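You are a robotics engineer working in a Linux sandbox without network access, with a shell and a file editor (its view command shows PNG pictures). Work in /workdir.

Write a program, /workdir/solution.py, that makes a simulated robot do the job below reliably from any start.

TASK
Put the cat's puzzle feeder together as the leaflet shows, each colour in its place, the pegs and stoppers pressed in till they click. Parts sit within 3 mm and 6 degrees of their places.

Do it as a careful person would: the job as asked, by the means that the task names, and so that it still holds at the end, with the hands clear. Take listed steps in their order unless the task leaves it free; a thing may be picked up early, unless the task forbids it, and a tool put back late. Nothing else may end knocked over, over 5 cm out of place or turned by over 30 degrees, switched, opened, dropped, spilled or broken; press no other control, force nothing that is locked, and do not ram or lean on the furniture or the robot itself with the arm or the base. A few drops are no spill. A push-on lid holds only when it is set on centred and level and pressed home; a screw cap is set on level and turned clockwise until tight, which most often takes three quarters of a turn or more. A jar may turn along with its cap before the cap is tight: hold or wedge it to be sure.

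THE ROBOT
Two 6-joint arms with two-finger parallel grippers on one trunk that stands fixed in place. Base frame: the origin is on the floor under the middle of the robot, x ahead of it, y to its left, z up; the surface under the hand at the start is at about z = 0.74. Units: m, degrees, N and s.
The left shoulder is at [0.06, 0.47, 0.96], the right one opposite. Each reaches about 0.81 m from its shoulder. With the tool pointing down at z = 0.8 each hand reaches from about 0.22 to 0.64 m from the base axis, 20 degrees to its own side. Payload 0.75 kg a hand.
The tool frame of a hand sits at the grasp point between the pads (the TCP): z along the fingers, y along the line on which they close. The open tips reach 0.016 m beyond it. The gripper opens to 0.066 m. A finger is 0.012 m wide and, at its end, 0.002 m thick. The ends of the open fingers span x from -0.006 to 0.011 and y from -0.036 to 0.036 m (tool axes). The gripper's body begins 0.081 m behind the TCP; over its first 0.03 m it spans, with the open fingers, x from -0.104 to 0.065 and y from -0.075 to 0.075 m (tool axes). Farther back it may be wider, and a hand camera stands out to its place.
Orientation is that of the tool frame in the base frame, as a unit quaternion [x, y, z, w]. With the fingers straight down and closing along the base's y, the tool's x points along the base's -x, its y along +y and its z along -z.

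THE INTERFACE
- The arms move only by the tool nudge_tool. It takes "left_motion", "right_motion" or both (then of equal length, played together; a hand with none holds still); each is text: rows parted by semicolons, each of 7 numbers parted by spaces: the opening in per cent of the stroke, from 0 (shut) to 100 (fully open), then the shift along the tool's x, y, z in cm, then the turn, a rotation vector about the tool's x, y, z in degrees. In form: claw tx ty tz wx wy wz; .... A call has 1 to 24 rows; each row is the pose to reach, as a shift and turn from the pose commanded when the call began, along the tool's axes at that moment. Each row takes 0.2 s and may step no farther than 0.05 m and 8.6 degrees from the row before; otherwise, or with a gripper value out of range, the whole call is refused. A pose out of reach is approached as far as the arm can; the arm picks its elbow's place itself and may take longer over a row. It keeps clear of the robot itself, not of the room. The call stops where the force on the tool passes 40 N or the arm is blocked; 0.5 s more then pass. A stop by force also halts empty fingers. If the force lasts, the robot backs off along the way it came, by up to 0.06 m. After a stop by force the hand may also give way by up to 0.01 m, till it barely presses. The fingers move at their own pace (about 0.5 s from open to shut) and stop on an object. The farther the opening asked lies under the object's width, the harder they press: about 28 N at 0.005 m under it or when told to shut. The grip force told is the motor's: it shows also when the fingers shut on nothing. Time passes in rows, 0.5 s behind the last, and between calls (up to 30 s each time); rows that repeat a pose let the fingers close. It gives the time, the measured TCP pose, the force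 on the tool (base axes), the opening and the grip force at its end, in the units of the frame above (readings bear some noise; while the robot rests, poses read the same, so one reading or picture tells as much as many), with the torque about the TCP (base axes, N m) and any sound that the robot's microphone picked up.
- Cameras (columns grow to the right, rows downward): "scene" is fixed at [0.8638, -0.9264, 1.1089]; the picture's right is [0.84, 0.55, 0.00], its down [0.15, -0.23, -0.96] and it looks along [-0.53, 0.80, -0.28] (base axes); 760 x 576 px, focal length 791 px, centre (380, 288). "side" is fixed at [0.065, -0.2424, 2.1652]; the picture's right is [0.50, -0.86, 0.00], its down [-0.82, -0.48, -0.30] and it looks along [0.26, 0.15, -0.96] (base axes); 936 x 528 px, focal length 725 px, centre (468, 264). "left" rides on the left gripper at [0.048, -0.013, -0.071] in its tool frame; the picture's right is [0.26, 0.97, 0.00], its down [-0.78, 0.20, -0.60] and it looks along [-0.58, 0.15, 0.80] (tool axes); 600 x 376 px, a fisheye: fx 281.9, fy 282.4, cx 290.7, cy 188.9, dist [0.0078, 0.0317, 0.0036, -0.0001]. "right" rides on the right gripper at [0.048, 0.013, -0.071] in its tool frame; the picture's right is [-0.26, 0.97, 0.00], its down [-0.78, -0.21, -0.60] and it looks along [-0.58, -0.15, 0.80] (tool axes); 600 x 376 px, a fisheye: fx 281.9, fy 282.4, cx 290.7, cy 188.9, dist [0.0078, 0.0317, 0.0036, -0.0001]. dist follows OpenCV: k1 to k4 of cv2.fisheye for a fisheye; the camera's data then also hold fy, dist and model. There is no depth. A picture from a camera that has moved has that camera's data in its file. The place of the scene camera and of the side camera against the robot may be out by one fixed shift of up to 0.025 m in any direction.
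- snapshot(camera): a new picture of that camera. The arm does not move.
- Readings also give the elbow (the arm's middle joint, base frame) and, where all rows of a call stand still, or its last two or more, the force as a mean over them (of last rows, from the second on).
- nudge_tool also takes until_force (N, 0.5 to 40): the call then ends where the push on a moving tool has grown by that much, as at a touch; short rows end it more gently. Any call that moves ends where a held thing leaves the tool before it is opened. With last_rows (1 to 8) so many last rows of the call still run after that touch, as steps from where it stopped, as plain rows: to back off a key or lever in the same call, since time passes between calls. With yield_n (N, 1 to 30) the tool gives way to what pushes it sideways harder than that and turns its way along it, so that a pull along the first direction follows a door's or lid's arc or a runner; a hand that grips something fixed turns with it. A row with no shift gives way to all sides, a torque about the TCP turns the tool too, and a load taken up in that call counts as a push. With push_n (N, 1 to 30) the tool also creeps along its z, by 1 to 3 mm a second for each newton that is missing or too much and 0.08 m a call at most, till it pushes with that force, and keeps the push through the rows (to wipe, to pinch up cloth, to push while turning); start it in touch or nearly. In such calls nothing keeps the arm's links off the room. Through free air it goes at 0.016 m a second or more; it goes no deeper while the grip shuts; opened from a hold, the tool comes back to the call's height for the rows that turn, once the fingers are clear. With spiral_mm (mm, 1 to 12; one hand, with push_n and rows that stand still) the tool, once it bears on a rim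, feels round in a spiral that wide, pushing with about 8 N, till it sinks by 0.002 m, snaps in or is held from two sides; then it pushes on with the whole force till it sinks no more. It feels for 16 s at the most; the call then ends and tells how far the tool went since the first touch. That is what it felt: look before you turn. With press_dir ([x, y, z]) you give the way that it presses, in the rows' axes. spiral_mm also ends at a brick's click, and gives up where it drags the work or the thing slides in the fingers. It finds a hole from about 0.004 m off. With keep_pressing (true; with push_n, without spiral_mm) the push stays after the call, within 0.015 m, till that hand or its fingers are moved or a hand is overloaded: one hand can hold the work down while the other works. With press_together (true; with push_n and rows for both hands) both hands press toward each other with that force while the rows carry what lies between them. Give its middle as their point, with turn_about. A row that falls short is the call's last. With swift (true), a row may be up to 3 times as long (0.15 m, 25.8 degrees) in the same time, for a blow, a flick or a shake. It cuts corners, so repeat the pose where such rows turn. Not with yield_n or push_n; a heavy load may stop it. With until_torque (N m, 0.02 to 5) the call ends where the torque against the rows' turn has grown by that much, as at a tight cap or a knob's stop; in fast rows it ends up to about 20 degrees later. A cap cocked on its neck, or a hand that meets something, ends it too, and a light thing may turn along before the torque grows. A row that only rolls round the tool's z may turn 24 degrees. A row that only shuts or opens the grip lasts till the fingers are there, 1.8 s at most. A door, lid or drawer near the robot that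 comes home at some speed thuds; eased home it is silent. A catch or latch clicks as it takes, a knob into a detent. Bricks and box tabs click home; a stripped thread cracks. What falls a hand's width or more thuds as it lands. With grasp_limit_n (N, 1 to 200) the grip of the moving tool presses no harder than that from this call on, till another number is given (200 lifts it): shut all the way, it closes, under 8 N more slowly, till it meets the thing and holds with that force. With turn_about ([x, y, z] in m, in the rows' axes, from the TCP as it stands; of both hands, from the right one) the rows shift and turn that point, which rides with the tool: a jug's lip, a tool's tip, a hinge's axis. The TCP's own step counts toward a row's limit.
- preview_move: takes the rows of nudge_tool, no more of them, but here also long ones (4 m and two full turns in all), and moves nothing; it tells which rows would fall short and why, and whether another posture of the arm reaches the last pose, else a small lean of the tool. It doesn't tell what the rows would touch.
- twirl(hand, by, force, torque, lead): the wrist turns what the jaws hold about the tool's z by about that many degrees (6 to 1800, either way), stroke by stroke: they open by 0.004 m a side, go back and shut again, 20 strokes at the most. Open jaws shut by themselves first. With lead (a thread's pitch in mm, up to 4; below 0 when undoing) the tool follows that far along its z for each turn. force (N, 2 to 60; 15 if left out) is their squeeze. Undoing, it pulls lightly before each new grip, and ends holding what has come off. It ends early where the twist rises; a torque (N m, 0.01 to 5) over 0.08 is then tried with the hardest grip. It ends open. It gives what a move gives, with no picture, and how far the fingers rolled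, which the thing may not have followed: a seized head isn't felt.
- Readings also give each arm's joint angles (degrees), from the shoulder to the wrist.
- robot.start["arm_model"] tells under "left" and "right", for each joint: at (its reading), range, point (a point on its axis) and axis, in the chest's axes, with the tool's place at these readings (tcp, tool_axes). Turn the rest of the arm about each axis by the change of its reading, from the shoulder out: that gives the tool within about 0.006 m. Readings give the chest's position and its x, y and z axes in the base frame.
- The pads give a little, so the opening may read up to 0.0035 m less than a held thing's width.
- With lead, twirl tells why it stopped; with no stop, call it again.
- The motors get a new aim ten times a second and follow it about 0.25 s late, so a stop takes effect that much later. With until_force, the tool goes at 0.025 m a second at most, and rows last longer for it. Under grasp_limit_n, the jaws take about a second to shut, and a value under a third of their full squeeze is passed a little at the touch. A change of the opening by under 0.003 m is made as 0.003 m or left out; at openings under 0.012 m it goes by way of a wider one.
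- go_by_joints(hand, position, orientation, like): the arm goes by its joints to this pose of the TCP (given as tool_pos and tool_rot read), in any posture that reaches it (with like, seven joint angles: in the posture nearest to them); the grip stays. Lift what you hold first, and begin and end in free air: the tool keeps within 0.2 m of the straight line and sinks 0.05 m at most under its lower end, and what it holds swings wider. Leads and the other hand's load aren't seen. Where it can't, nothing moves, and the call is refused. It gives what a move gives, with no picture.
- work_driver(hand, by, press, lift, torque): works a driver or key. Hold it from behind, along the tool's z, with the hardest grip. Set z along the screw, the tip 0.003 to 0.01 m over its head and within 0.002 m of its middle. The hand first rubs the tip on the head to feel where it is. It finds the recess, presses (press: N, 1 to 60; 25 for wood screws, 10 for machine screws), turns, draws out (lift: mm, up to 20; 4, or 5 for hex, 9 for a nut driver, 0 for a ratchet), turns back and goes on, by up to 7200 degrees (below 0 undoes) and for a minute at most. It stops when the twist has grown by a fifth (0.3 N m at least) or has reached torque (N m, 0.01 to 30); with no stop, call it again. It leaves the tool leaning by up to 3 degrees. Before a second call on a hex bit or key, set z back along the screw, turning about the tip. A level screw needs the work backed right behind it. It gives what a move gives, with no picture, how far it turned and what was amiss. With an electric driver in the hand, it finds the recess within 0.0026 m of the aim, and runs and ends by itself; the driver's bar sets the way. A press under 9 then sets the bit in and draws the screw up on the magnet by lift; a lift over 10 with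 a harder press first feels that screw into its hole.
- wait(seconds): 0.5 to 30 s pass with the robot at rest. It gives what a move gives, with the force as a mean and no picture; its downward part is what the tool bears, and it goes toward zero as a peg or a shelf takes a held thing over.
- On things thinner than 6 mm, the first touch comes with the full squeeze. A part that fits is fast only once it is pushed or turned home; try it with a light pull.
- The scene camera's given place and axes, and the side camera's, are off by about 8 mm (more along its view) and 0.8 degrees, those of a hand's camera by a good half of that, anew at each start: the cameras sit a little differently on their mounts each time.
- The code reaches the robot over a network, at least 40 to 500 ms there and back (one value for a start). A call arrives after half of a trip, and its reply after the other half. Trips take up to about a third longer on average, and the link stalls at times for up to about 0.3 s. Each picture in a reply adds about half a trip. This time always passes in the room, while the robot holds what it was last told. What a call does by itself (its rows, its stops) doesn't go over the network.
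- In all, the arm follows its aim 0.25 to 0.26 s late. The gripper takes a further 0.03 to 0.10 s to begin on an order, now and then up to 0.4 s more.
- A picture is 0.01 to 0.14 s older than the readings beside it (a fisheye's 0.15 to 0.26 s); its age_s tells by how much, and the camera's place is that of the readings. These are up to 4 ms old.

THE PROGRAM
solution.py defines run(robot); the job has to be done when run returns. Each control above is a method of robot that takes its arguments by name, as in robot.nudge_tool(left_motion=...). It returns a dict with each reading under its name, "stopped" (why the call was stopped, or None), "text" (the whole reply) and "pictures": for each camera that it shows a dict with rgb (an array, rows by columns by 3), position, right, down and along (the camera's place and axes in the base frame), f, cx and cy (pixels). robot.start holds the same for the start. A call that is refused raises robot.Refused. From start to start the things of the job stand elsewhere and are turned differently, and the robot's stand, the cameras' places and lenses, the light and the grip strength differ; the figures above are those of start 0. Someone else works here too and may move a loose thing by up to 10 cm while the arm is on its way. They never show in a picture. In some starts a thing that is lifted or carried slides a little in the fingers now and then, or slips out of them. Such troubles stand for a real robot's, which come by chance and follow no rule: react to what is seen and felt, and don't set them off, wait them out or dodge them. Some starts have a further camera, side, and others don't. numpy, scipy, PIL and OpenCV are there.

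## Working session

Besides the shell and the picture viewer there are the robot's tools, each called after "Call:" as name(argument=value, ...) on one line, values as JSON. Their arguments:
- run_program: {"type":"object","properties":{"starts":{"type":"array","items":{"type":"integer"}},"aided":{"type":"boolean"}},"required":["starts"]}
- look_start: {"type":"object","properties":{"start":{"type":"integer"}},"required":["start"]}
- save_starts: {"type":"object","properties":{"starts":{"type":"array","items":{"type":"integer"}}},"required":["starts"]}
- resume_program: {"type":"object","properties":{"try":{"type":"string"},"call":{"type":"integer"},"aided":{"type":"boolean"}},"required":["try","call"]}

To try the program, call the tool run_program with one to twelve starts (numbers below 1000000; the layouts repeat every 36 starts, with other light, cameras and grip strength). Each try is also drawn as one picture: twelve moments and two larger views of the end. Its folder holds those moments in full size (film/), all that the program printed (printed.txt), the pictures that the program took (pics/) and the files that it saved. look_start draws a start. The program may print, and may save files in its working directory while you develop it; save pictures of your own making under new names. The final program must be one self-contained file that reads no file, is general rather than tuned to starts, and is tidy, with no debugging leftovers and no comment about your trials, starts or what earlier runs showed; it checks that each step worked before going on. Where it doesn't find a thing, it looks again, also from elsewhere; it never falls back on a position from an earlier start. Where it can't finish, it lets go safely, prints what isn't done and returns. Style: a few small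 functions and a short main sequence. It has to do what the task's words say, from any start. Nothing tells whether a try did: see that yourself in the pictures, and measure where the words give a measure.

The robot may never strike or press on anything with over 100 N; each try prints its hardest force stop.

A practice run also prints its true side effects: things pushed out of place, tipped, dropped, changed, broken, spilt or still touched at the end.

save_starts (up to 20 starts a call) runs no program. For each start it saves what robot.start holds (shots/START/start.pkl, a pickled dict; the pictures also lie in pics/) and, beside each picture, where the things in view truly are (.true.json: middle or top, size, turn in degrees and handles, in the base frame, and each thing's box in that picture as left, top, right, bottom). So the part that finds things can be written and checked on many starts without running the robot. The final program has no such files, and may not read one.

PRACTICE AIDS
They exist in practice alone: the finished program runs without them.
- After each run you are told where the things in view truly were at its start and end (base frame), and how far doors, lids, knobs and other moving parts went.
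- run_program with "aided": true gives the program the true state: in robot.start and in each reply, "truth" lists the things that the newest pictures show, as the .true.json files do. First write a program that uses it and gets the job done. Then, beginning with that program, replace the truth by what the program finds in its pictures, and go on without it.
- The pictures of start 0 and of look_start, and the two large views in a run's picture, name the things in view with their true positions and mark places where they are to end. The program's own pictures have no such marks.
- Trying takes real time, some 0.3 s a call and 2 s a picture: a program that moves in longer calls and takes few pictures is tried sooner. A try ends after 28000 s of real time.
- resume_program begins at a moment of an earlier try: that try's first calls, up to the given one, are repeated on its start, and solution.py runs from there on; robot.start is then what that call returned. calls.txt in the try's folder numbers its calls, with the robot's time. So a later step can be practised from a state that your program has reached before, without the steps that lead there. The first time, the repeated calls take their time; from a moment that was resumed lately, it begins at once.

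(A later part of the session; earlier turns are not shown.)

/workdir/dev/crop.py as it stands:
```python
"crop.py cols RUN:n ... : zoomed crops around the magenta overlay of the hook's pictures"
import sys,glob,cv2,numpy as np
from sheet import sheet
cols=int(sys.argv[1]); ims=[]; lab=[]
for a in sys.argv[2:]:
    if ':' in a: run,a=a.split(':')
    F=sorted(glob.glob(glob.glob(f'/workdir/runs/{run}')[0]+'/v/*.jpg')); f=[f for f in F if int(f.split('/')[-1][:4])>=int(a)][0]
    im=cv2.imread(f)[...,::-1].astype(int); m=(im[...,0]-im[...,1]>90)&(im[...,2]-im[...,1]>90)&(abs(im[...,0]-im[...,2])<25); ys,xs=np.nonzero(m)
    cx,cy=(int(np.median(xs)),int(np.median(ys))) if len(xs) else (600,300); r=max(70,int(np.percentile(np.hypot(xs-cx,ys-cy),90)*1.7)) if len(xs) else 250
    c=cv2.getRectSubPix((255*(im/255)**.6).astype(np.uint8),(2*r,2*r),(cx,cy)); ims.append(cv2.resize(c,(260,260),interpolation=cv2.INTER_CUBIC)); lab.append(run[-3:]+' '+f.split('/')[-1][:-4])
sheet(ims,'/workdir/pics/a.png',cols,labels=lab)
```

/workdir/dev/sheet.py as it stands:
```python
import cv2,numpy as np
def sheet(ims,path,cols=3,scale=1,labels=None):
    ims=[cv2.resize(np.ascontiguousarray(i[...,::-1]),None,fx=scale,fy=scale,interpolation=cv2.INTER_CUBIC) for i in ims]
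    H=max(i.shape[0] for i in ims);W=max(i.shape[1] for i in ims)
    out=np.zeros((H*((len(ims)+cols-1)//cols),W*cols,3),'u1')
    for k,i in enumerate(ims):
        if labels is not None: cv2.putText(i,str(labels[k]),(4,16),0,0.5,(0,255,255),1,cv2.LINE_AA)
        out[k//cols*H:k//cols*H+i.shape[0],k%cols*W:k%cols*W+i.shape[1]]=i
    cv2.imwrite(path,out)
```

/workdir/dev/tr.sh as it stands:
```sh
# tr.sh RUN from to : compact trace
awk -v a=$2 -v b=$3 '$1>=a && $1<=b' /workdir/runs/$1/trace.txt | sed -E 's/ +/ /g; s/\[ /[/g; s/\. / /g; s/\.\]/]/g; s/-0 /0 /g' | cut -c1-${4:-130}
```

```bash
cd /workdir/dev; sh tr.sh 018_start272 200 330 150 | grep "recheck\|let_go\| at \[\|place" | head -40; python crop.py 5 018_start272:223 225 018_start276:39 48 53 88 1344 018_start280:916 919 926
```

```text
 202 place GOAL [123.8 -93.4 71.5] cost 0.5 rest 0.0 lean 20 q [51 21 110 -18 65 138]
 207 at [-0.3 0.1 9.2] [0.2 0.2 -0.1] F [1 0 3]
 210 at [0.5 0.1 2.5] [0.2 -0.1 -0.1] F [-2 -1 1]
 212 at [-0.8 0.6 -5.8] [0.3 0.2 -0.2] F [0 2 3]
 214 at [-0.9 1 -21.7] [0.3 0.2 -0.1] F [-1 1 8]
 216 at [-0.8 1 -21.8] [0.2 0.1 0.1] F [1 3 9]
 218 at [-0.8 1.1 -21.8] [0.3 0.1 -0.1] F [-2 -2 12]
 220 at [-1 1 -21.7] [0.3 0.1 -0.1] F [0 0 -2]
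 220 let_go w36.3
 223 recheck 0.85 [2.7 0.4]
 225 recheck 0.85 [0.4 0.2]
 232 place GOAL [123.8 -93.5 71.5] cost 0.3 rest 0.0 lean 10 q [48 17 115 -12 56 133]
 236 at [0.5 -0.5 7.9] [-0.2 -0.1 -0.1] F [-1 -2 2]
 239 at [-0.3 -0.1 3.3] [0 0 -0] F [1 1 3]
 241 at [0.2 0.3 -6.1] [0 0 -0.1] F [0 1 2]
 243 at [-0.6 1.9 -21.2] [0.4 0 -0.1] F [1 2 11]
 245 at [-0.8 1.7 -21.2] [0.4 0 -0.1] F [0 0 11]
 247 at [-1 1.5 -21.3] [0.1 0.2 0.2] F [1 1 11]
 249 at [-0.6 1.4 -21 ] [0 0.1 0 ] F [-3 -3 -0]
 249 let_go w36.3
 252 recheck 0.84 [3 0.7]
 254 recheck 0.86 [0.2 0.1]
 261 place GOAL [123.8 -93.6 71.5] cost 0.3 rest 0.0 lean 10 q [48 17 115 -12 56 132]
 265 at [-0.4 0.2 9.5] [0.1 0.1 0 ] F [2 0 3]
 268 at [0.2 0.1 2.9] [0.2 0 -0.1] F [-1 2 3]
 270 at [-0.2 0.3 -6.3] [0.2 0 -0.1] F [0 1 4]
 272 at [-0.6 1.6 -21.7] [0.5 0 -0.2] F [0 2 10]
 274 at [-0.8 1.3 -21.7] [0.4 0.1 0.1] F [-1 1 10]
 276 at [-0.6 0.9 -21.6] [0.3 0 0.2] F [-4 -2 11]
 278 at [-0.4 0.7 -21.4] [0.1 0 0.2] F [-1 -2 -1]
 278 let_go w36.3
 281 recheck 0.85 [2.9 0.7]
 283 recheck 0.85 [0.2 0.3]
 290 place GOAL [123.8 -93.6 71.5] cost 0.3 rest 0.0 lean 10 q [48 17 114 -12 57 132]
 294 at [0 0.2 9.3] [0.1 0 -0.2] F [0 1 3]
 297 at [0.3 1 3.1] [0.1 -0.2 0 ] F [1 1 3]
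 299 at [-0.7 -0.5 -6.5] [-0.2 0.1 0 ] F [1 1 4]
 301 at [-1.5 1.2 -21.3] [0.1 0.2 -0.1] F [1 2 11]
 303 at [-1.5 1.2 -21.4] [0.2 0.1 -0.1] F [1 1 12]
 305 at [-1.3 1 -21.4] [0.2 0.1 0.1] F [-2 -1 13]
```

View /workdir/pics/a.png

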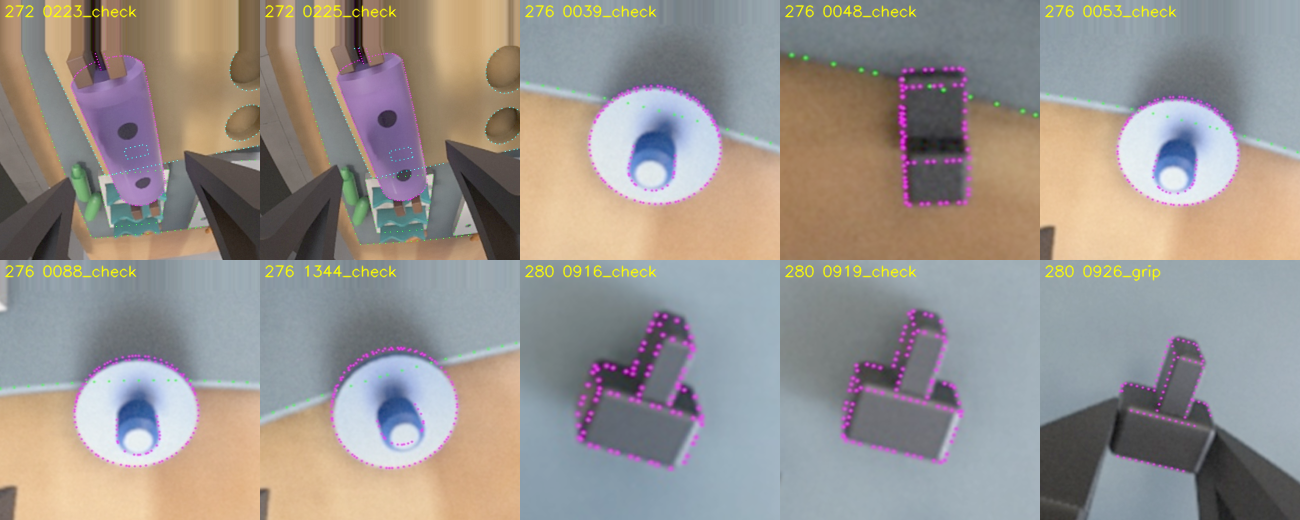

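```bash
cd /workdir; wc -l src/*.py; ls runs | tail -12
```

```text
  176 src/p1_geometry.py
  103 src/p2_models.py
  191 src/p3_vision.py
  240 src/p4_arm.py
  170 src/p5_plan.py
  263 src/p6_cell.py
  147 src/p7_route.py
  407 src/p8_work.py
 1697 total
017_start72
017_start73
018_start253
018_start254
018_start257
018_start267
018_start272
018_start274
018_start276
018_start280
018_start282
018_start287
```

```bash
cd /workdir; cat src/p1*.py src/p2*.py src/p3*.py
```

```text
"""Puts the cat's puzzle feeder together.

The hand cameras match outlines of the base, the mat and the parts against each picture. That gives
the places of the parts and keeps a calibration of both arms up to date. A planner picks grasps that
clear the scene, with a put-down or a hand-over where one grasp can't do. Poses are 4 x 4 matrices in
the mat's frame (z = 0 on its top) unless a name says otherwise.
"""
import re
from contextlib import suppress
from dataclasses import dataclass, field, replace
from itertools import product

import cv2
import numpy as np
from scipy.linalg import block_diag
from scipy.spatial import ConvexHull, KDTree
from scipy.spatial.transform import Rotation

cv2.setNumThreads(1)
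RNG = np.random.default_rng(0)
DEG = np.pi / 180
X, Y, Z = np.eye(3)


class Trouble(Exception):
    """A step did not work out."""


# ---------------------------------------------------------------- geometry

def pose(turn=np.eye(3), place=(0, 0, 0)):
    turn, place = np.asarray(turn), np.asarray(place)
    out = np.zeros(np.broadcast_shapes(turn.shape[:-2], place.shape[:-1]) + (4, 4))
    out[..., :3, :3], out[..., :3, 3], out[..., 3, 3] = turn, place, 1
    return out


def shift(place):
    return pose(place=place)


def spin(axis, angle):
    """The turn about the x, y or z axis (0, 1, 2)."""
    out, i, j = shift(np.zeros(np.shape(angle) + (3,))), (axis + 1) % 3, (axis + 2) % 3
    out[..., i, i] = out[..., j, j] = np.cos(angle)
    out[..., j, i], out[..., i, j] = np.sin(angle), -np.sin(angle)
    return out


def flat_pose(x, y, yaw, z=0.0):
    return shift(np.stack(np.broadcast_arrays(x, y, z), -1)) @ spin(2, yaw)


def planar(T):
    return T[0, 3], T[1, 3], np.arctan2(T[1, 0], T[0, 0])


def inv(T):
    back = np.swapaxes(T[..., :3, :3], -1, -2)
    return pose(back, -(back @ T[..., :3, 3:])[..., 0])


def twist(x):
    x = np.array(x, float)
    return pose(Rotation.from_rotvec(x[..., 3:]).as_matrix(), x[..., :3])


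def untwist(T):
    return np.concatenate([T[..., :3, 3], Rotation.from_matrix(T[..., :3, :3]).as_rotvec()], -1)


def carry(T, points):
    return points @ np.swapaxes(T[..., :3, :3], -1, -2) + T[..., None, :3, 3]


def norm(v):
    return np.linalg.norm(v, axis=-1)


def unit(v):
    return v / np.maximum(norm(v), 1e-12)[..., None]


def grid(*axes):
    return np.stack(np.meshgrid(*axes, indexing="ij"), -1).reshape(-1, len(axes))


def ring(x, y, z, radius, n=32):
    angle = np.arange(n) * 2 * np.pi / n
    return np.c_[x + radius * np.cos(angle), y + radius * np.sin(angle), np.full(n, z)]


def rect(x, y, z, width, depth):
    return np.array([[x + i * width / 2, y + j * depth / 2, z] for i, j in ((-1, -1), (1, -1), (1, 1), (-1, 1))])


def block(x, y, width, depth, low, high):
    return np.vstack([rect(x, y, low, width, depth), rect(x, y, high, width, depth)])


def lathe(*profile):
    return np.vstack([ring(0, 0, z, radius * 1.003) for radius, z in profile])


def faces(points):
    return np.unique(ConvexHull(points).equations.round(6), axis=0)


def outside(planes, points):
    """How far each point lies outside each convex body: (bodies, points)."""
    return (planes[..., :3] @ points.T + planes[..., 3:]).max(-2)


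def hidden(eye, points, planes, grow=0.0):
    """Which points lie behind any of the convex bodies, seen from the eye."""
    near = planes[..., :3] @ eye[:, None] + planes[..., 3:] - grow
    far = planes[..., :3] @ points.T + planes[..., 3:] - grow
    cross = near / (near - far + 1e-12)
    enter, leave = np.where(near >= far, cross, 0).max(-2), np.where(near < far, cross, 1).min(-2)
    return (np.maximum(enter, 0) < np.minimum(leave, 1)).any(0)


def creases(points):
    """The edges of a convex body: both ends and the normals of both faces."""
    hull = ConvexHull(points)
    normal = hull.equations[:, :3]
    return [(points[corner[k - 1]], points[corner[k - 2]], normal[i], normal[j])
            for i, corner in enumerate(hull.simplices) for k, j in enumerate(hull.neighbors[i])
            if i < j and normal[i] @ normal[j] < 0.99999]


class Shape:
    """A body made of convex pieces, with sampled edges. Marks are loops drawn on faces that look up."""
    SIDES = np.vstack([ring(0, 0, 0, 1, 12), Z, -Z])

    def __init__(self, *pieces, marks=(), edged=True, step=0.0015):
        self.corners = np.vstack(pieces)
        self.middle = (self.corners.min(0) + self.corners.max(0)) / 2
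        self.radius = norm(self.corners - self.middle).max()
        self.hulls = np.array([np.c_[self.SIDES, -(piece @ self.SIDES.T).max(0)] for piece in pieces])
        self.pieces = [faces(piece)[None] for piece in pieces if edged]
        edges = [edge for piece in pieces if edged for edge in creases(piece)]
        edges += [(a, b, Z, Z) for loop in marks for a, b in zip(loop, np.roll(loop, -1, 0))]
        a, b, left, right = map(np.array, zip(*edges))
        count = np.ceil(norm(b - a) / step).astype(int)
        i = np.repeat(np.arange(len(a)), count)
        along = (np.concatenate([np.arange(n) for n in count]) + 0.5) / count[i]
        points = a[i] + along[:, None] * (b - a)[i]
        mark = (left == right).all(1)[i]
        keep = np.ones(len(i), bool)
        for piece, sign in product(self.pieces, (1, -1)):
            keep &= mark | (outside(piece, points + sign * 1e-4 * unit(left - right)[i])[0] > -1e-6)
        i = i[keep]
        self.points, self.along, self.left, self.right = points[keep], unit(b - a)[i], left[i], right[i]
        self.length = (norm(b - a) / count)[i]
        self.mark, picks = mark[keep], [0]
        for _ in range(39):
            picks.append(norm(self.points[:, None] - self.points[picks]).min(1).argmax())
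        self.samples = self.points[picks]
        self.sharp = self.mark | ((self.left * self.right).sum(1) < 0.6)

    def outline(self, eye, gap):
        """Edge points seen from the eye, about gap radians apart: places, directions and how plain they should be."""
        sight = eye - self.points
        left, right = (sight * self.left).sum(1) > 0, (sight * self.right).sum(1) > 0
        i = np.flatnonzero((left != right) | (left & self.sharp))
        run = np.cumsum(self.length[i] * norm(np.cross(sight[i], self.along[i])) / norm(sight[i]) ** 2)
        i = i[np.diff(run // gap, prepend=-1) > 0]
        for piece in self.pieces:
            i = i[~hidden(eye, self.points[i], piece, -2e-4)]
        return self.points[i], self.along[i], np.where((left != right) | self.mark, 1, 0.3)[i]

    def bounds(self, T):
        return self.hulls @ inv(T)


# ---------------------------------------------------------------- the kit

TABLE, DECK, MAT_HEIGHT = -0.012, 0.022, 0.752
POST_HOLES = [(-0.135, 0.06), (-0.015, 0.06)]
TALL_HOLES = [(0.045, 0.07), (0.133, 0.07), (0.089, 0.024)]
SHORT_HOLES = [(0.089, 0.07), (0.045, 0.024), (0.133, 0.024)]
FENCE_SLOTS = [(0.056, -0.052), (0.094, -0.052), (0.132, -0.052)]
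RECESSES = [(-0.125, -0.054), (-0.064, -0.054), (-0.003, -0.054)]
PEG_RACK = [(u, v) for u in (0.245, 0.3, 0.355) for v in (0.032, 0.088)]
STOPPER_RACK = [(-0.218, 0.022), (-0.218, 0.078)]
STANDS = [(0.3, 0.06, 0.17, 0.1, 0.014), (0.29, -0.085, 0.13, 0.084, 0.012), (-0.335, 0.025, 0.1, 0.036, 0.016),
          (-0.218, 0.05, 0.028, 0.096, 0.015)]

BASE = Shape(block(0, 0, 0.32, 0.2, 0, DECK), edged=False, marks=[
    rect(0, 0, DECK, 0.32, 0.2), *[rect(*at, DECK, 0.0144, 0.0223) for at in POST_HOLES],
    *[ring(*at, DECK, 0.0051, 16) for at in TALL_HOLES + SHORT_HOLES],
    *[rect(*at, DECK, 0.0067, 0.0707) for at in FENCE_SLOTS], *[ring(*at, DECK, 0.0227) for at in RECESSES]])
MAT = Shape(
    block(0, -0.0158, 0.84, 0.31, TABLE, 0), *[block(*stand[:4], 0, stand[4]) for stand in STANDS],
    *[block(u, v, 0.009, 0.009, 0, 0.008) for u in (-0.34, -0.28) for v in (0.087, 0.115)], edged=False, step=0.003,
    marks=[rect(0, -0.0158, 0, 0.8376, 0.3075), *[rect(u, v, h, w, d) for u, v, w, d, h in STANDS],
           *[ring(*at, 0.014, 0.0055, 16) for at in PEG_RACK]])
LEAFLET = Shape(block(0, 0.1485, 0.42, 0.297, -0.15, 0), edged=False, step=0.006, marks=[rect(0, 0.1485, 0, 0.42, 0.297)])
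LEAN = shift((TABLE + 0.005) * Z) @ spin(0, 60 * DEG)


def peg(height):
    head = [(0.009 * np.cos(a), height - 0.009 + 0.009 * np.sin(a)) for a in np.radians([0, 22, 45, 67, 85])]
    return Shape(lathe((0.009, 0), *head), lathe((0.0049, 0.001), (0.0049, -0.011), (0.003, -0.013)))


def fence():
    y = np.array([-0.035, -0.031, -0.0215, -0.0135, -0.004, 0.004, 0.0135, 0.0215, 0.031, 0.035])
    top = 0.0368 + 0.0036 * np.cos(y * 2 * np.pi / 0.035)
    return Shape(*[np.array([(x, y[k], z) for x in (-0.003, 0.003) for k in piece for z in (0, top[k])])
                   for piece in ((0, 1, 2), (2, 3), (3, 4, 5, 6), (6, 7), (7, 8, 9))])


POST = Shape(block(0, 0, 0.0138, 0.0218, 0, 0.0615), *[block(0, y, 0.0138, 0.0073, 0.0615, 0.085) for y in (-0.00725, 0.00725)])
DRUM = Shape(lathe((0.0162, -0.05), (0.019, -0.0472), (0.019, 0.0472), (0.0162, 0.05)), lathe((0.002, -0.069), (0.002, 0.069)))
STOPPER = Shape(block(0, 0, 0.0136, 0.0214, 0, 0.012), block(0, 0, 0.0128, 0.0063, -0.014, 0.001))
TALL, SHORT, FENCE = peg(0.052), peg(0.03), fence()
WELL = Shape(lathe((0.022, 0), (0.022, 0.03)), marks=[ring(0, 0, 0.03, 0.0192)])
COVER = Shape(lathe((0.024, 0.007), (0.024, 0.0105)), lathe((0.0077, 0.01), (0.0077, 0.026), (0.005, 0.029)),
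              lathe((0.018, 0), (0.018, 0.008)))


# ---------------------------------------------------------------- the arms

TIP = np.array([0.0035, 0, 0.0155])
STROKE, SIGHT = 0.066, np.array([-0.48, 0, 0.88])
LIMITS = np.radians([[-170, -98, 16, -168, 12, -168], [170, 66, 170, 168, 119, 168]])
MOUNTS = {1: pose(Rotation.from_quat([0.24892, 0.19166, -0.57908, -0.75231]).as_matrix(), [0.048, -0.013, -0.071]),
          -1: pose(Rotation.from_quat([0.19166, 0.24892, -0.75231, -0.57908]).as_matrix(), [0.048, 0.013, -0.071])}
UPPER_ARM, FOREARM, HAND = np.array([0.06, 0, 0.3]), 0.3, 0.1997
FINGER = [np.array([(-0.0013, 0, 0.0155), (0.0084, 0, 0.0155), (-0.0013, 0.0023, 0.0155), (0.0084, 0.0023, 0.0155),
                    (-0.027, 0.007, -0.056), (-0.027, 0.02, -0.056), (0.0195, 0.0055, -0.04), (0.0205, 0.0285, -0.044),
                    (0, 0.03, -0.06)]),
          np.vstack([ring(0.0205, -0.054, y, 0.0095, 12)[:, [0, 2, 1]] for y in (0.006, 0.029)]),
          block(-0.0025, 0.018, 0.049, 0.024, -0.085, -0.06)]
FINGER_FACETS = [np.linspace(corners, np.roll(corners, -1, 0), 12, axis=1).reshape(-1, 3)
                 for piece in FINGER for corners in piece[ConvexHull(piece).simplices]]
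FINGER_EDGES = [((-0.0013, 0, 0.0155), (0.0084, 0, 0.0155), 4), ((-0.0013, 0, 0.0155), (-0.025, 0.0065, -0.05), 30),
                ((0.0084, 0.0023, 0.0155), (0.0165, 0.02, -0.025), 22)]


class OpenFingers:
    """The edges of the open fingers that the hand's own camera sees."""

    @staticmethod
    def outline(*_):
        points = np.vstack([np.linspace(a, b, n + 2)[1:-1] for a, b, n in FINGER_EDGES]) + 0.03295 * Y
        along = np.vstack([np.tile(unit(np.subtract(b, a)), (n, 1)) for a, b, n in FINGER_EDGES])
        points, along = (np.vstack([a, a * [1, -1, 1]]) for a in (points, along))
        return points, along, np.ones(len(points))


def links(side, q):
    """The elbow's and the tool's pose in the robot's frame; side is 1 for the left arm, -1 for the right."""
    q = np.moveaxis(q, -1, 0)
    elbow = shift([0.06, 0.47 * side, 0.96]) @ spin(2, -side * q[0]) @ spin(1, q[1]) @ shift(UPPER_ARM) @ spin(1, q[2])
    wrist = elbow @ shift(FOREARM * Z) @ spin(2, -side * q[3]) @ spin(1, q[4]) @ spin(2, -side * q[5])
    return elbow, wrist @ shift(HAND * Z)


def solve_arm(side, tool):
    """The joint angles for tool poses in the robot's frame; out of reach the elbow comes out straight."""
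    wrist = tool[..., :3, 3] - HAND * tool[..., :3, 2] - [0.06, 0.47 * side, 0.96]
    upper, kink = norm(UPPER_ARM), np.arctan2(UPPER_ARM[0], UPPER_ARM[2])
    bend = np.arccos(np.clip((norm(wrist) ** 2 - upper ** 2 - FOREARM ** 2) / (2 * upper * FOREARM), -1, 1))
    waist = np.arctan2(wrist[..., 1], wrist[..., 0])
    shoulder = (np.arctan2(norm(wrist[..., :2]), wrist[..., 2]) - kink
                - np.arctan2(FOREARM * np.sin(bend), upper + FOREARM * np.cos(bend)))
    rest = spin(1, -shoulder - bend - kink) @ spin(2, -waist) @ tool
    return np.stack([-side * waist, shoulder, bend + kink, -side * np.arctan2(rest[..., 1, 2], rest[..., 0, 2]),
                     np.arccos(np.clip(rest[..., 2, 2], -1, 1)), -side * np.arctan2(rest[..., 2, 1], -rest[..., 2, 0])], -1)


def aim(place, heading, lean=0, roll=0):
    """A tool pose that points down and leans toward the heading (degrees), where its camera looks unless rolled."""
    return shift(place) @ spin(2, heading * DEG) @ spin(1, np.pi - lean * DEG) @ spin(2, roll * DEG)


# ---------------------------------------------------------------- pictures

class View:
    """One picture of a hand camera, with the arm's readings and the camera's pose."""

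    def __init__(self, picture, arm, fingers=True):
        self.picture, self.rgb, self.arm, self.maps = picture, picture["rgb"], arm, {}
        self.focal, self.centre = np.array([picture["f"], picture["fy"]]), np.array([picture["cx"], picture["cy"]])
        self.lens = np.r_[picture["dist"][::-1], 1]
        self.q, self.pose = arm.q, arm.tool() @ arm.mount
        self.tones = (cv2.GaussianBlur(np.sqrt(self.rgb + np.float32(8)), (0, 0), 0.7) * 320).astype(np.int16)
        self.clear = cv2.circle(np.zeros(self.rgb.shape[:2], np.uint8), self.centre.astype(int), 307, 1, -1)
        for side, corners in product((1, -1) if fingers else (), FINGER_FACETS):
            self.blot(self.clear, carry(inv(arm.mount), (corners + arm.width / 2 * Y) * [1, side, 1]))
        self.clear = cv2.erode(self.clear, np.ones((7, 7)), borderValue=0)

    def project(self, points):
        """Pixels of points given in the camera's frame."""
        off = np.sqrt(points[..., 0] ** 2 + points[..., 1] ** 2) + 1e-9
        angle = np.minimum(np.arctan2(off, points[..., 2]), 2)
        return points[..., :2] * (angle * np.polyval(self.lens, angle * angle) / off)[..., None] * self.focal + self.centre

    def blot(self, mask, rim):
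        cv2.fillPoly(mask, [self.project(rim).round().astype(np.int32)], 0)

    def sees(self, points, blockers=None):
        """Which points (camera's frame) are in the picture and behind neither the fingers nor the blockers."""
        free = self.sample(self.clear, self.project(points)[None])[0] > 0 if len(points) else np.zeros(0, bool)
        if blockers is not None and len(blockers):
            free[free] = ~hidden(np.zeros(3), points[free], blockers, 0.0007)
        return free

    def outline(self, shape, T, gap, blockers=None):
        """The part of the shape's outline that shows when the shape stands at T in the camera's frame."""
        outline = shape.outline(inv(T)[:3, 3], gap)
        seen = self.sees(carry(T, outline[0]), blockers)
        return [a[seen] for a in outline]

    @staticmethod
    def sample(image, pixels):
        pixels = pixels.astype(np.float32)
        return cv2.remap(image, pixels[..., 0], pixels[..., 1], cv2.INTER_LINEAR).astype(np.float32)

    def likeness(self, paint):
        """How much each pixel looks like a paint, 0 to 255: hue, range of saturation, range of brightness."""
        if paint not in self.maps:
            hue, dull, vivid, dark, bright = paint
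            r, g, b = cv2.split(cv2.GaussianBlur(self.rgb * self.arm.gains.astype(np.float32), (0, 0), 0.8))
            tint = (r - g + 0.577j * (r + g - 2 * b)) / (r + g + b + 30) * np.complex64(np.exp(-1j * hue * DEG))
            stray = abs(tint.imag) / (0.03 + 0.13 * abs(tint.real))
            margins = (np.minimum(tint.real - dull, vivid - tint.real) / (0.02 + 0.15 * dull), (1 - stray) * 3,
                       np.minimum(r + g + b - 3 * dark, 3 * bright - r - g - b) / 30)
            self.maps[paint] = (255 * np.prod([0.5 + 0.5 * np.tanh(m) for m in margins], 0)).astype(np.uint8)
        return self.maps[paint]

    def edge_map(self, blur):
        """Blurred edge strength as a vector at twice the edge's angle, so that crossing edges count against."""
        if blur not in self.maps:
            du, dv = (cv2.Sobel(self.tones, cv2.CV_32F, *order) / 64 for order in ((1, 0), (0, 1)))
            uu, uv, vv = (cv2.transform(a, np.ones((1, 3))) for a in (du * du, du * dv, dv * dv))
            strength = np.dstack([vv - uu, -2 * uv]) / (np.sqrt(uu + vv)[..., None] + 15) ** 2
            self.maps[blur] = (cv2.GaussianBlur(strength * self.clear[..., None], (0, 0), blur) * (1 + blur) * 500).astype(np.int16)
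        return self.maps[blur]

    def match(self, outline, poses, blur):
        """How well the outline lies on edges at each pose (camera's frame), summed over its points."""
        points, along, plain = outline
        if not len(points):
            return np.zeros(len(poses))
        if len(poses) > 2000:
            return np.concatenate([self.match(outline, some, blur) for some in np.array_split(poses, len(poses) // 1000)])
        pixels = self.project(carry(poses, points))
        u, v = np.moveaxis(self.project(carry(poses, points + 1e-4 * along)) - pixels, -1, 0)
        edge = self.sample(self.edge_map(blur), pixels)
        return ((edge[..., 0] * (u * u - v * v) + edge[..., 1] * 2 * u * v) / (u * u + v * v + 1e-12)) @ plain / 1000

    def nearest_edges(self, pixels, across, reach):
        """The offset to the best edge across each pixel, and a weight for it."""
        steps = np.arange(-reach - 1, reach + 1.01, 0.5)
        line = pixels[:, None] + steps[:, None] * across[:, None]
        tones = sum(self.sample(self.tones, line + k * across[:, None, ::-1] * [1, -1]) for k in (-1.2, 0, 1.2)) / 48
        slope = norm(tones[:, 2:] - tones[:, :-2])
        before, here, after = slope[:, :-2], slope[:, 1:-1], slope[:, 2:]
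        weight = ((here >= after) & (here > before)) * (here / (here + 12)) ** 2
        best = np.arange(len(pixels)), np.argmax(weight * np.exp(-(steps[2:-2] / reach) ** 2), 1)
        fine = 0.25 * (after - before)[best] / np.maximum((2 * here - before - after)[best], 1e-6)
        return steps[2:-2][best[1]] + np.clip(fine, -0.5, 0.5), weight[best]


@dataclass
class Fit:
    x: np.ndarray
    spread: np.ndarray
    hits: np.ndarray
    counts: np.ndarray

    @property
    def share(self):
        return self.hits.sum() / (self.counts.sum() + 5)


def climb(frames, targets, spread, blurs, tries=400):
    """A random search for the offsets, on less and less blurred edges."""
    best, root = np.zeros((1, len(spread))), np.linalg.cholesky(spread)
    for k, blur in enumerate(blurs):
        x = best[RNG.integers(len(best), size=tries)] + 0.65 ** k * RNG.normal(size=(tries, len(root))) @ root.T
        x[:len(best)] = best
        poses = frames(x)
        score = sum(view.match(view.outline(shape, poses[0, i], 0.03, blockers), poses[:, i], blur)
                    for i, (view, shape, blockers) in enumerate(targets))
        best = x[np.argsort(-score)[:6]]
    return best[0]


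def fit(frames, targets, spread, blurs=(), reaches=(5, 3, 2, 2), gap=0.012, trust=1.0):
    """Finds the offsets x that lay outlines on picture edges, given their prior covariance and the trust in an edge point.

    targets lists (view, shape, blockers); frames maps rows of x to each target's pose in its camera's frame.
    """
    x, prior = climb(frames, targets, spread, blurs), np.linalg.inv(spread) / trust
    for reach in reaches:
        poses = frames(x + 1e-6 * np.eye(len(x) + 1, len(x), -1))
        rows = [np.zeros((0, len(x) + 4))]
        for i, (view, shape, blockers) in enumerate(targets):
            points, along, plain = view.outline(shape, poses[0, i], gap, blockers)
            if len(points):
                pixels = view.project(carry(poses[:, i], points))
                across = unit(view.project(carry(poses[0, i], points + 1e-4 * along)) - pixels[0])[:, ::-1] * [1, -1]
                slopes = ((pixels[1:] - pixels[0]) * across).sum(-1).T / 1e-6
                rows.append(np.c_[(slopes, *view.nearest_edges(pixels[0], across, reach), plain, np.full(len(points), i))])
        rows, step = np.vstack(rows), 0 * x
        slopes, (offset, weight, plain, which) = rows[:, :-4], rows[:, -4:].T
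        for _ in range(4):
            weighted = slopes.T * 2 * weight * plain / (1 + ((offset - slopes @ step) * 4 / reach) ** 2)
            information = weighted @ slopes + prior
            step = np.linalg.solve(information, weighted @ offset - prior @ x)
        x = x + step
    hit = (abs(offset - slopes @ step) < 1) & (weight > 0.12)
    return Fit(x, np.linalg.inv(information), *(np.bincount(which.astype(int), w, len(targets)) for w in (hit * plain, plain)))


def fit_pose(shape, T, views, sigma, about=None, blockers=lambda view: None, **options):
    """Refines the pose of a shape in several views; sigma is the prior spread of a twist in the frame about."""
    about, cameras = T if about is None else about, np.array([inv(view.pose) for view in views])
    found = fit(lambda x: cameras @ (about @ twist(x) @ inv(about) @ T)[:, None],
                [(view, shape, blockers(view)) for view in views], np.diag(np.square(sigma)), **options)
    return about @ twist(found.x) @ inv(about) @ T, found


def painted(paint, points, views, masks):
    """How well the points (rows, columns, 3) show the paint, as a mean over the views that see them."""
    total, weight = 0, 4
    for view, mask in zip(views, masks):
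        local = carry(inv(view.pose).astype(np.float32), points.astype(np.float32))
        pixels = view.project(local)
        seen = view.sample(mask, pixels) / (norm(local) ** 2 + 0.02)
        total, weight = total + seen * view.sample(view.likeness(paint), pixels) / 255, weight + seen
    return total / weight


def spill(paint, shape, T, views):
    """How much paint shows just round the shape's silhouette, as a share of that silhouette."""
    square, shares = grid(*[np.linspace(-1.5, 1.5, 21)] * 2) * shape.radius, []
    for view in views:
        eye, points = view.pose[:3, 3], carry(T, shape.middle[None]) + square @ view.pose[:3, :2].T
        covered = hidden(eye, 2 * points - eye, shape.bounds(T), 0.0008)
        shares.append(painted(paint, points[None], [view], [view.clear])[0] @ ~covered / (covered.sum() + 1))
    return np.mean(shares)


def sweep(shape, poses, views, sigma, blurs, keep=6):
    """Tries a shape that shows from above at many poses, and refines the best few that differ."""
    score, found = 0, []
    for camera, view in ((inv(view.pose), view) for view in views):
        score += view.match(shape.outline(inv(camera @ poses[len(poses) // 2])[:3, 3], 0.06), camera @ poses, blurs[0])
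    poses = poses[np.argsort(-score)[:2000]]
    while len(found) < keep and len(poses):
        found.append(fit_pose(shape, poses[0], views, sigma, blurs=blurs, reaches=(6, 4, 3, 2)))
        poses = poses[norm(carry(poses, shape.corners) - carry(poses[0], shape.corners)).max(1) > 0.03]
    return max(found, key=lambda one: one[1].hits.sum() * one[1].share)


def find_mount(pictures, arm):
    """Where the camera sits on the hand, from the open fingers in its pictures."""
    views = [View(picture, arm, False) for picture in pictures]
    for view in views:
        view.pose = np.eye(4)
    return inv(fit_pose(OpenFingers, inv(MOUNTS[arm.side]), views, np.array([4, 4, 5, 4, 4, 4]) * 1e-3,
                        blurs=(4, 4, 2.5, 2.5, 1.5, 1), reaches=(6, 4, 3, 2))[0])
```

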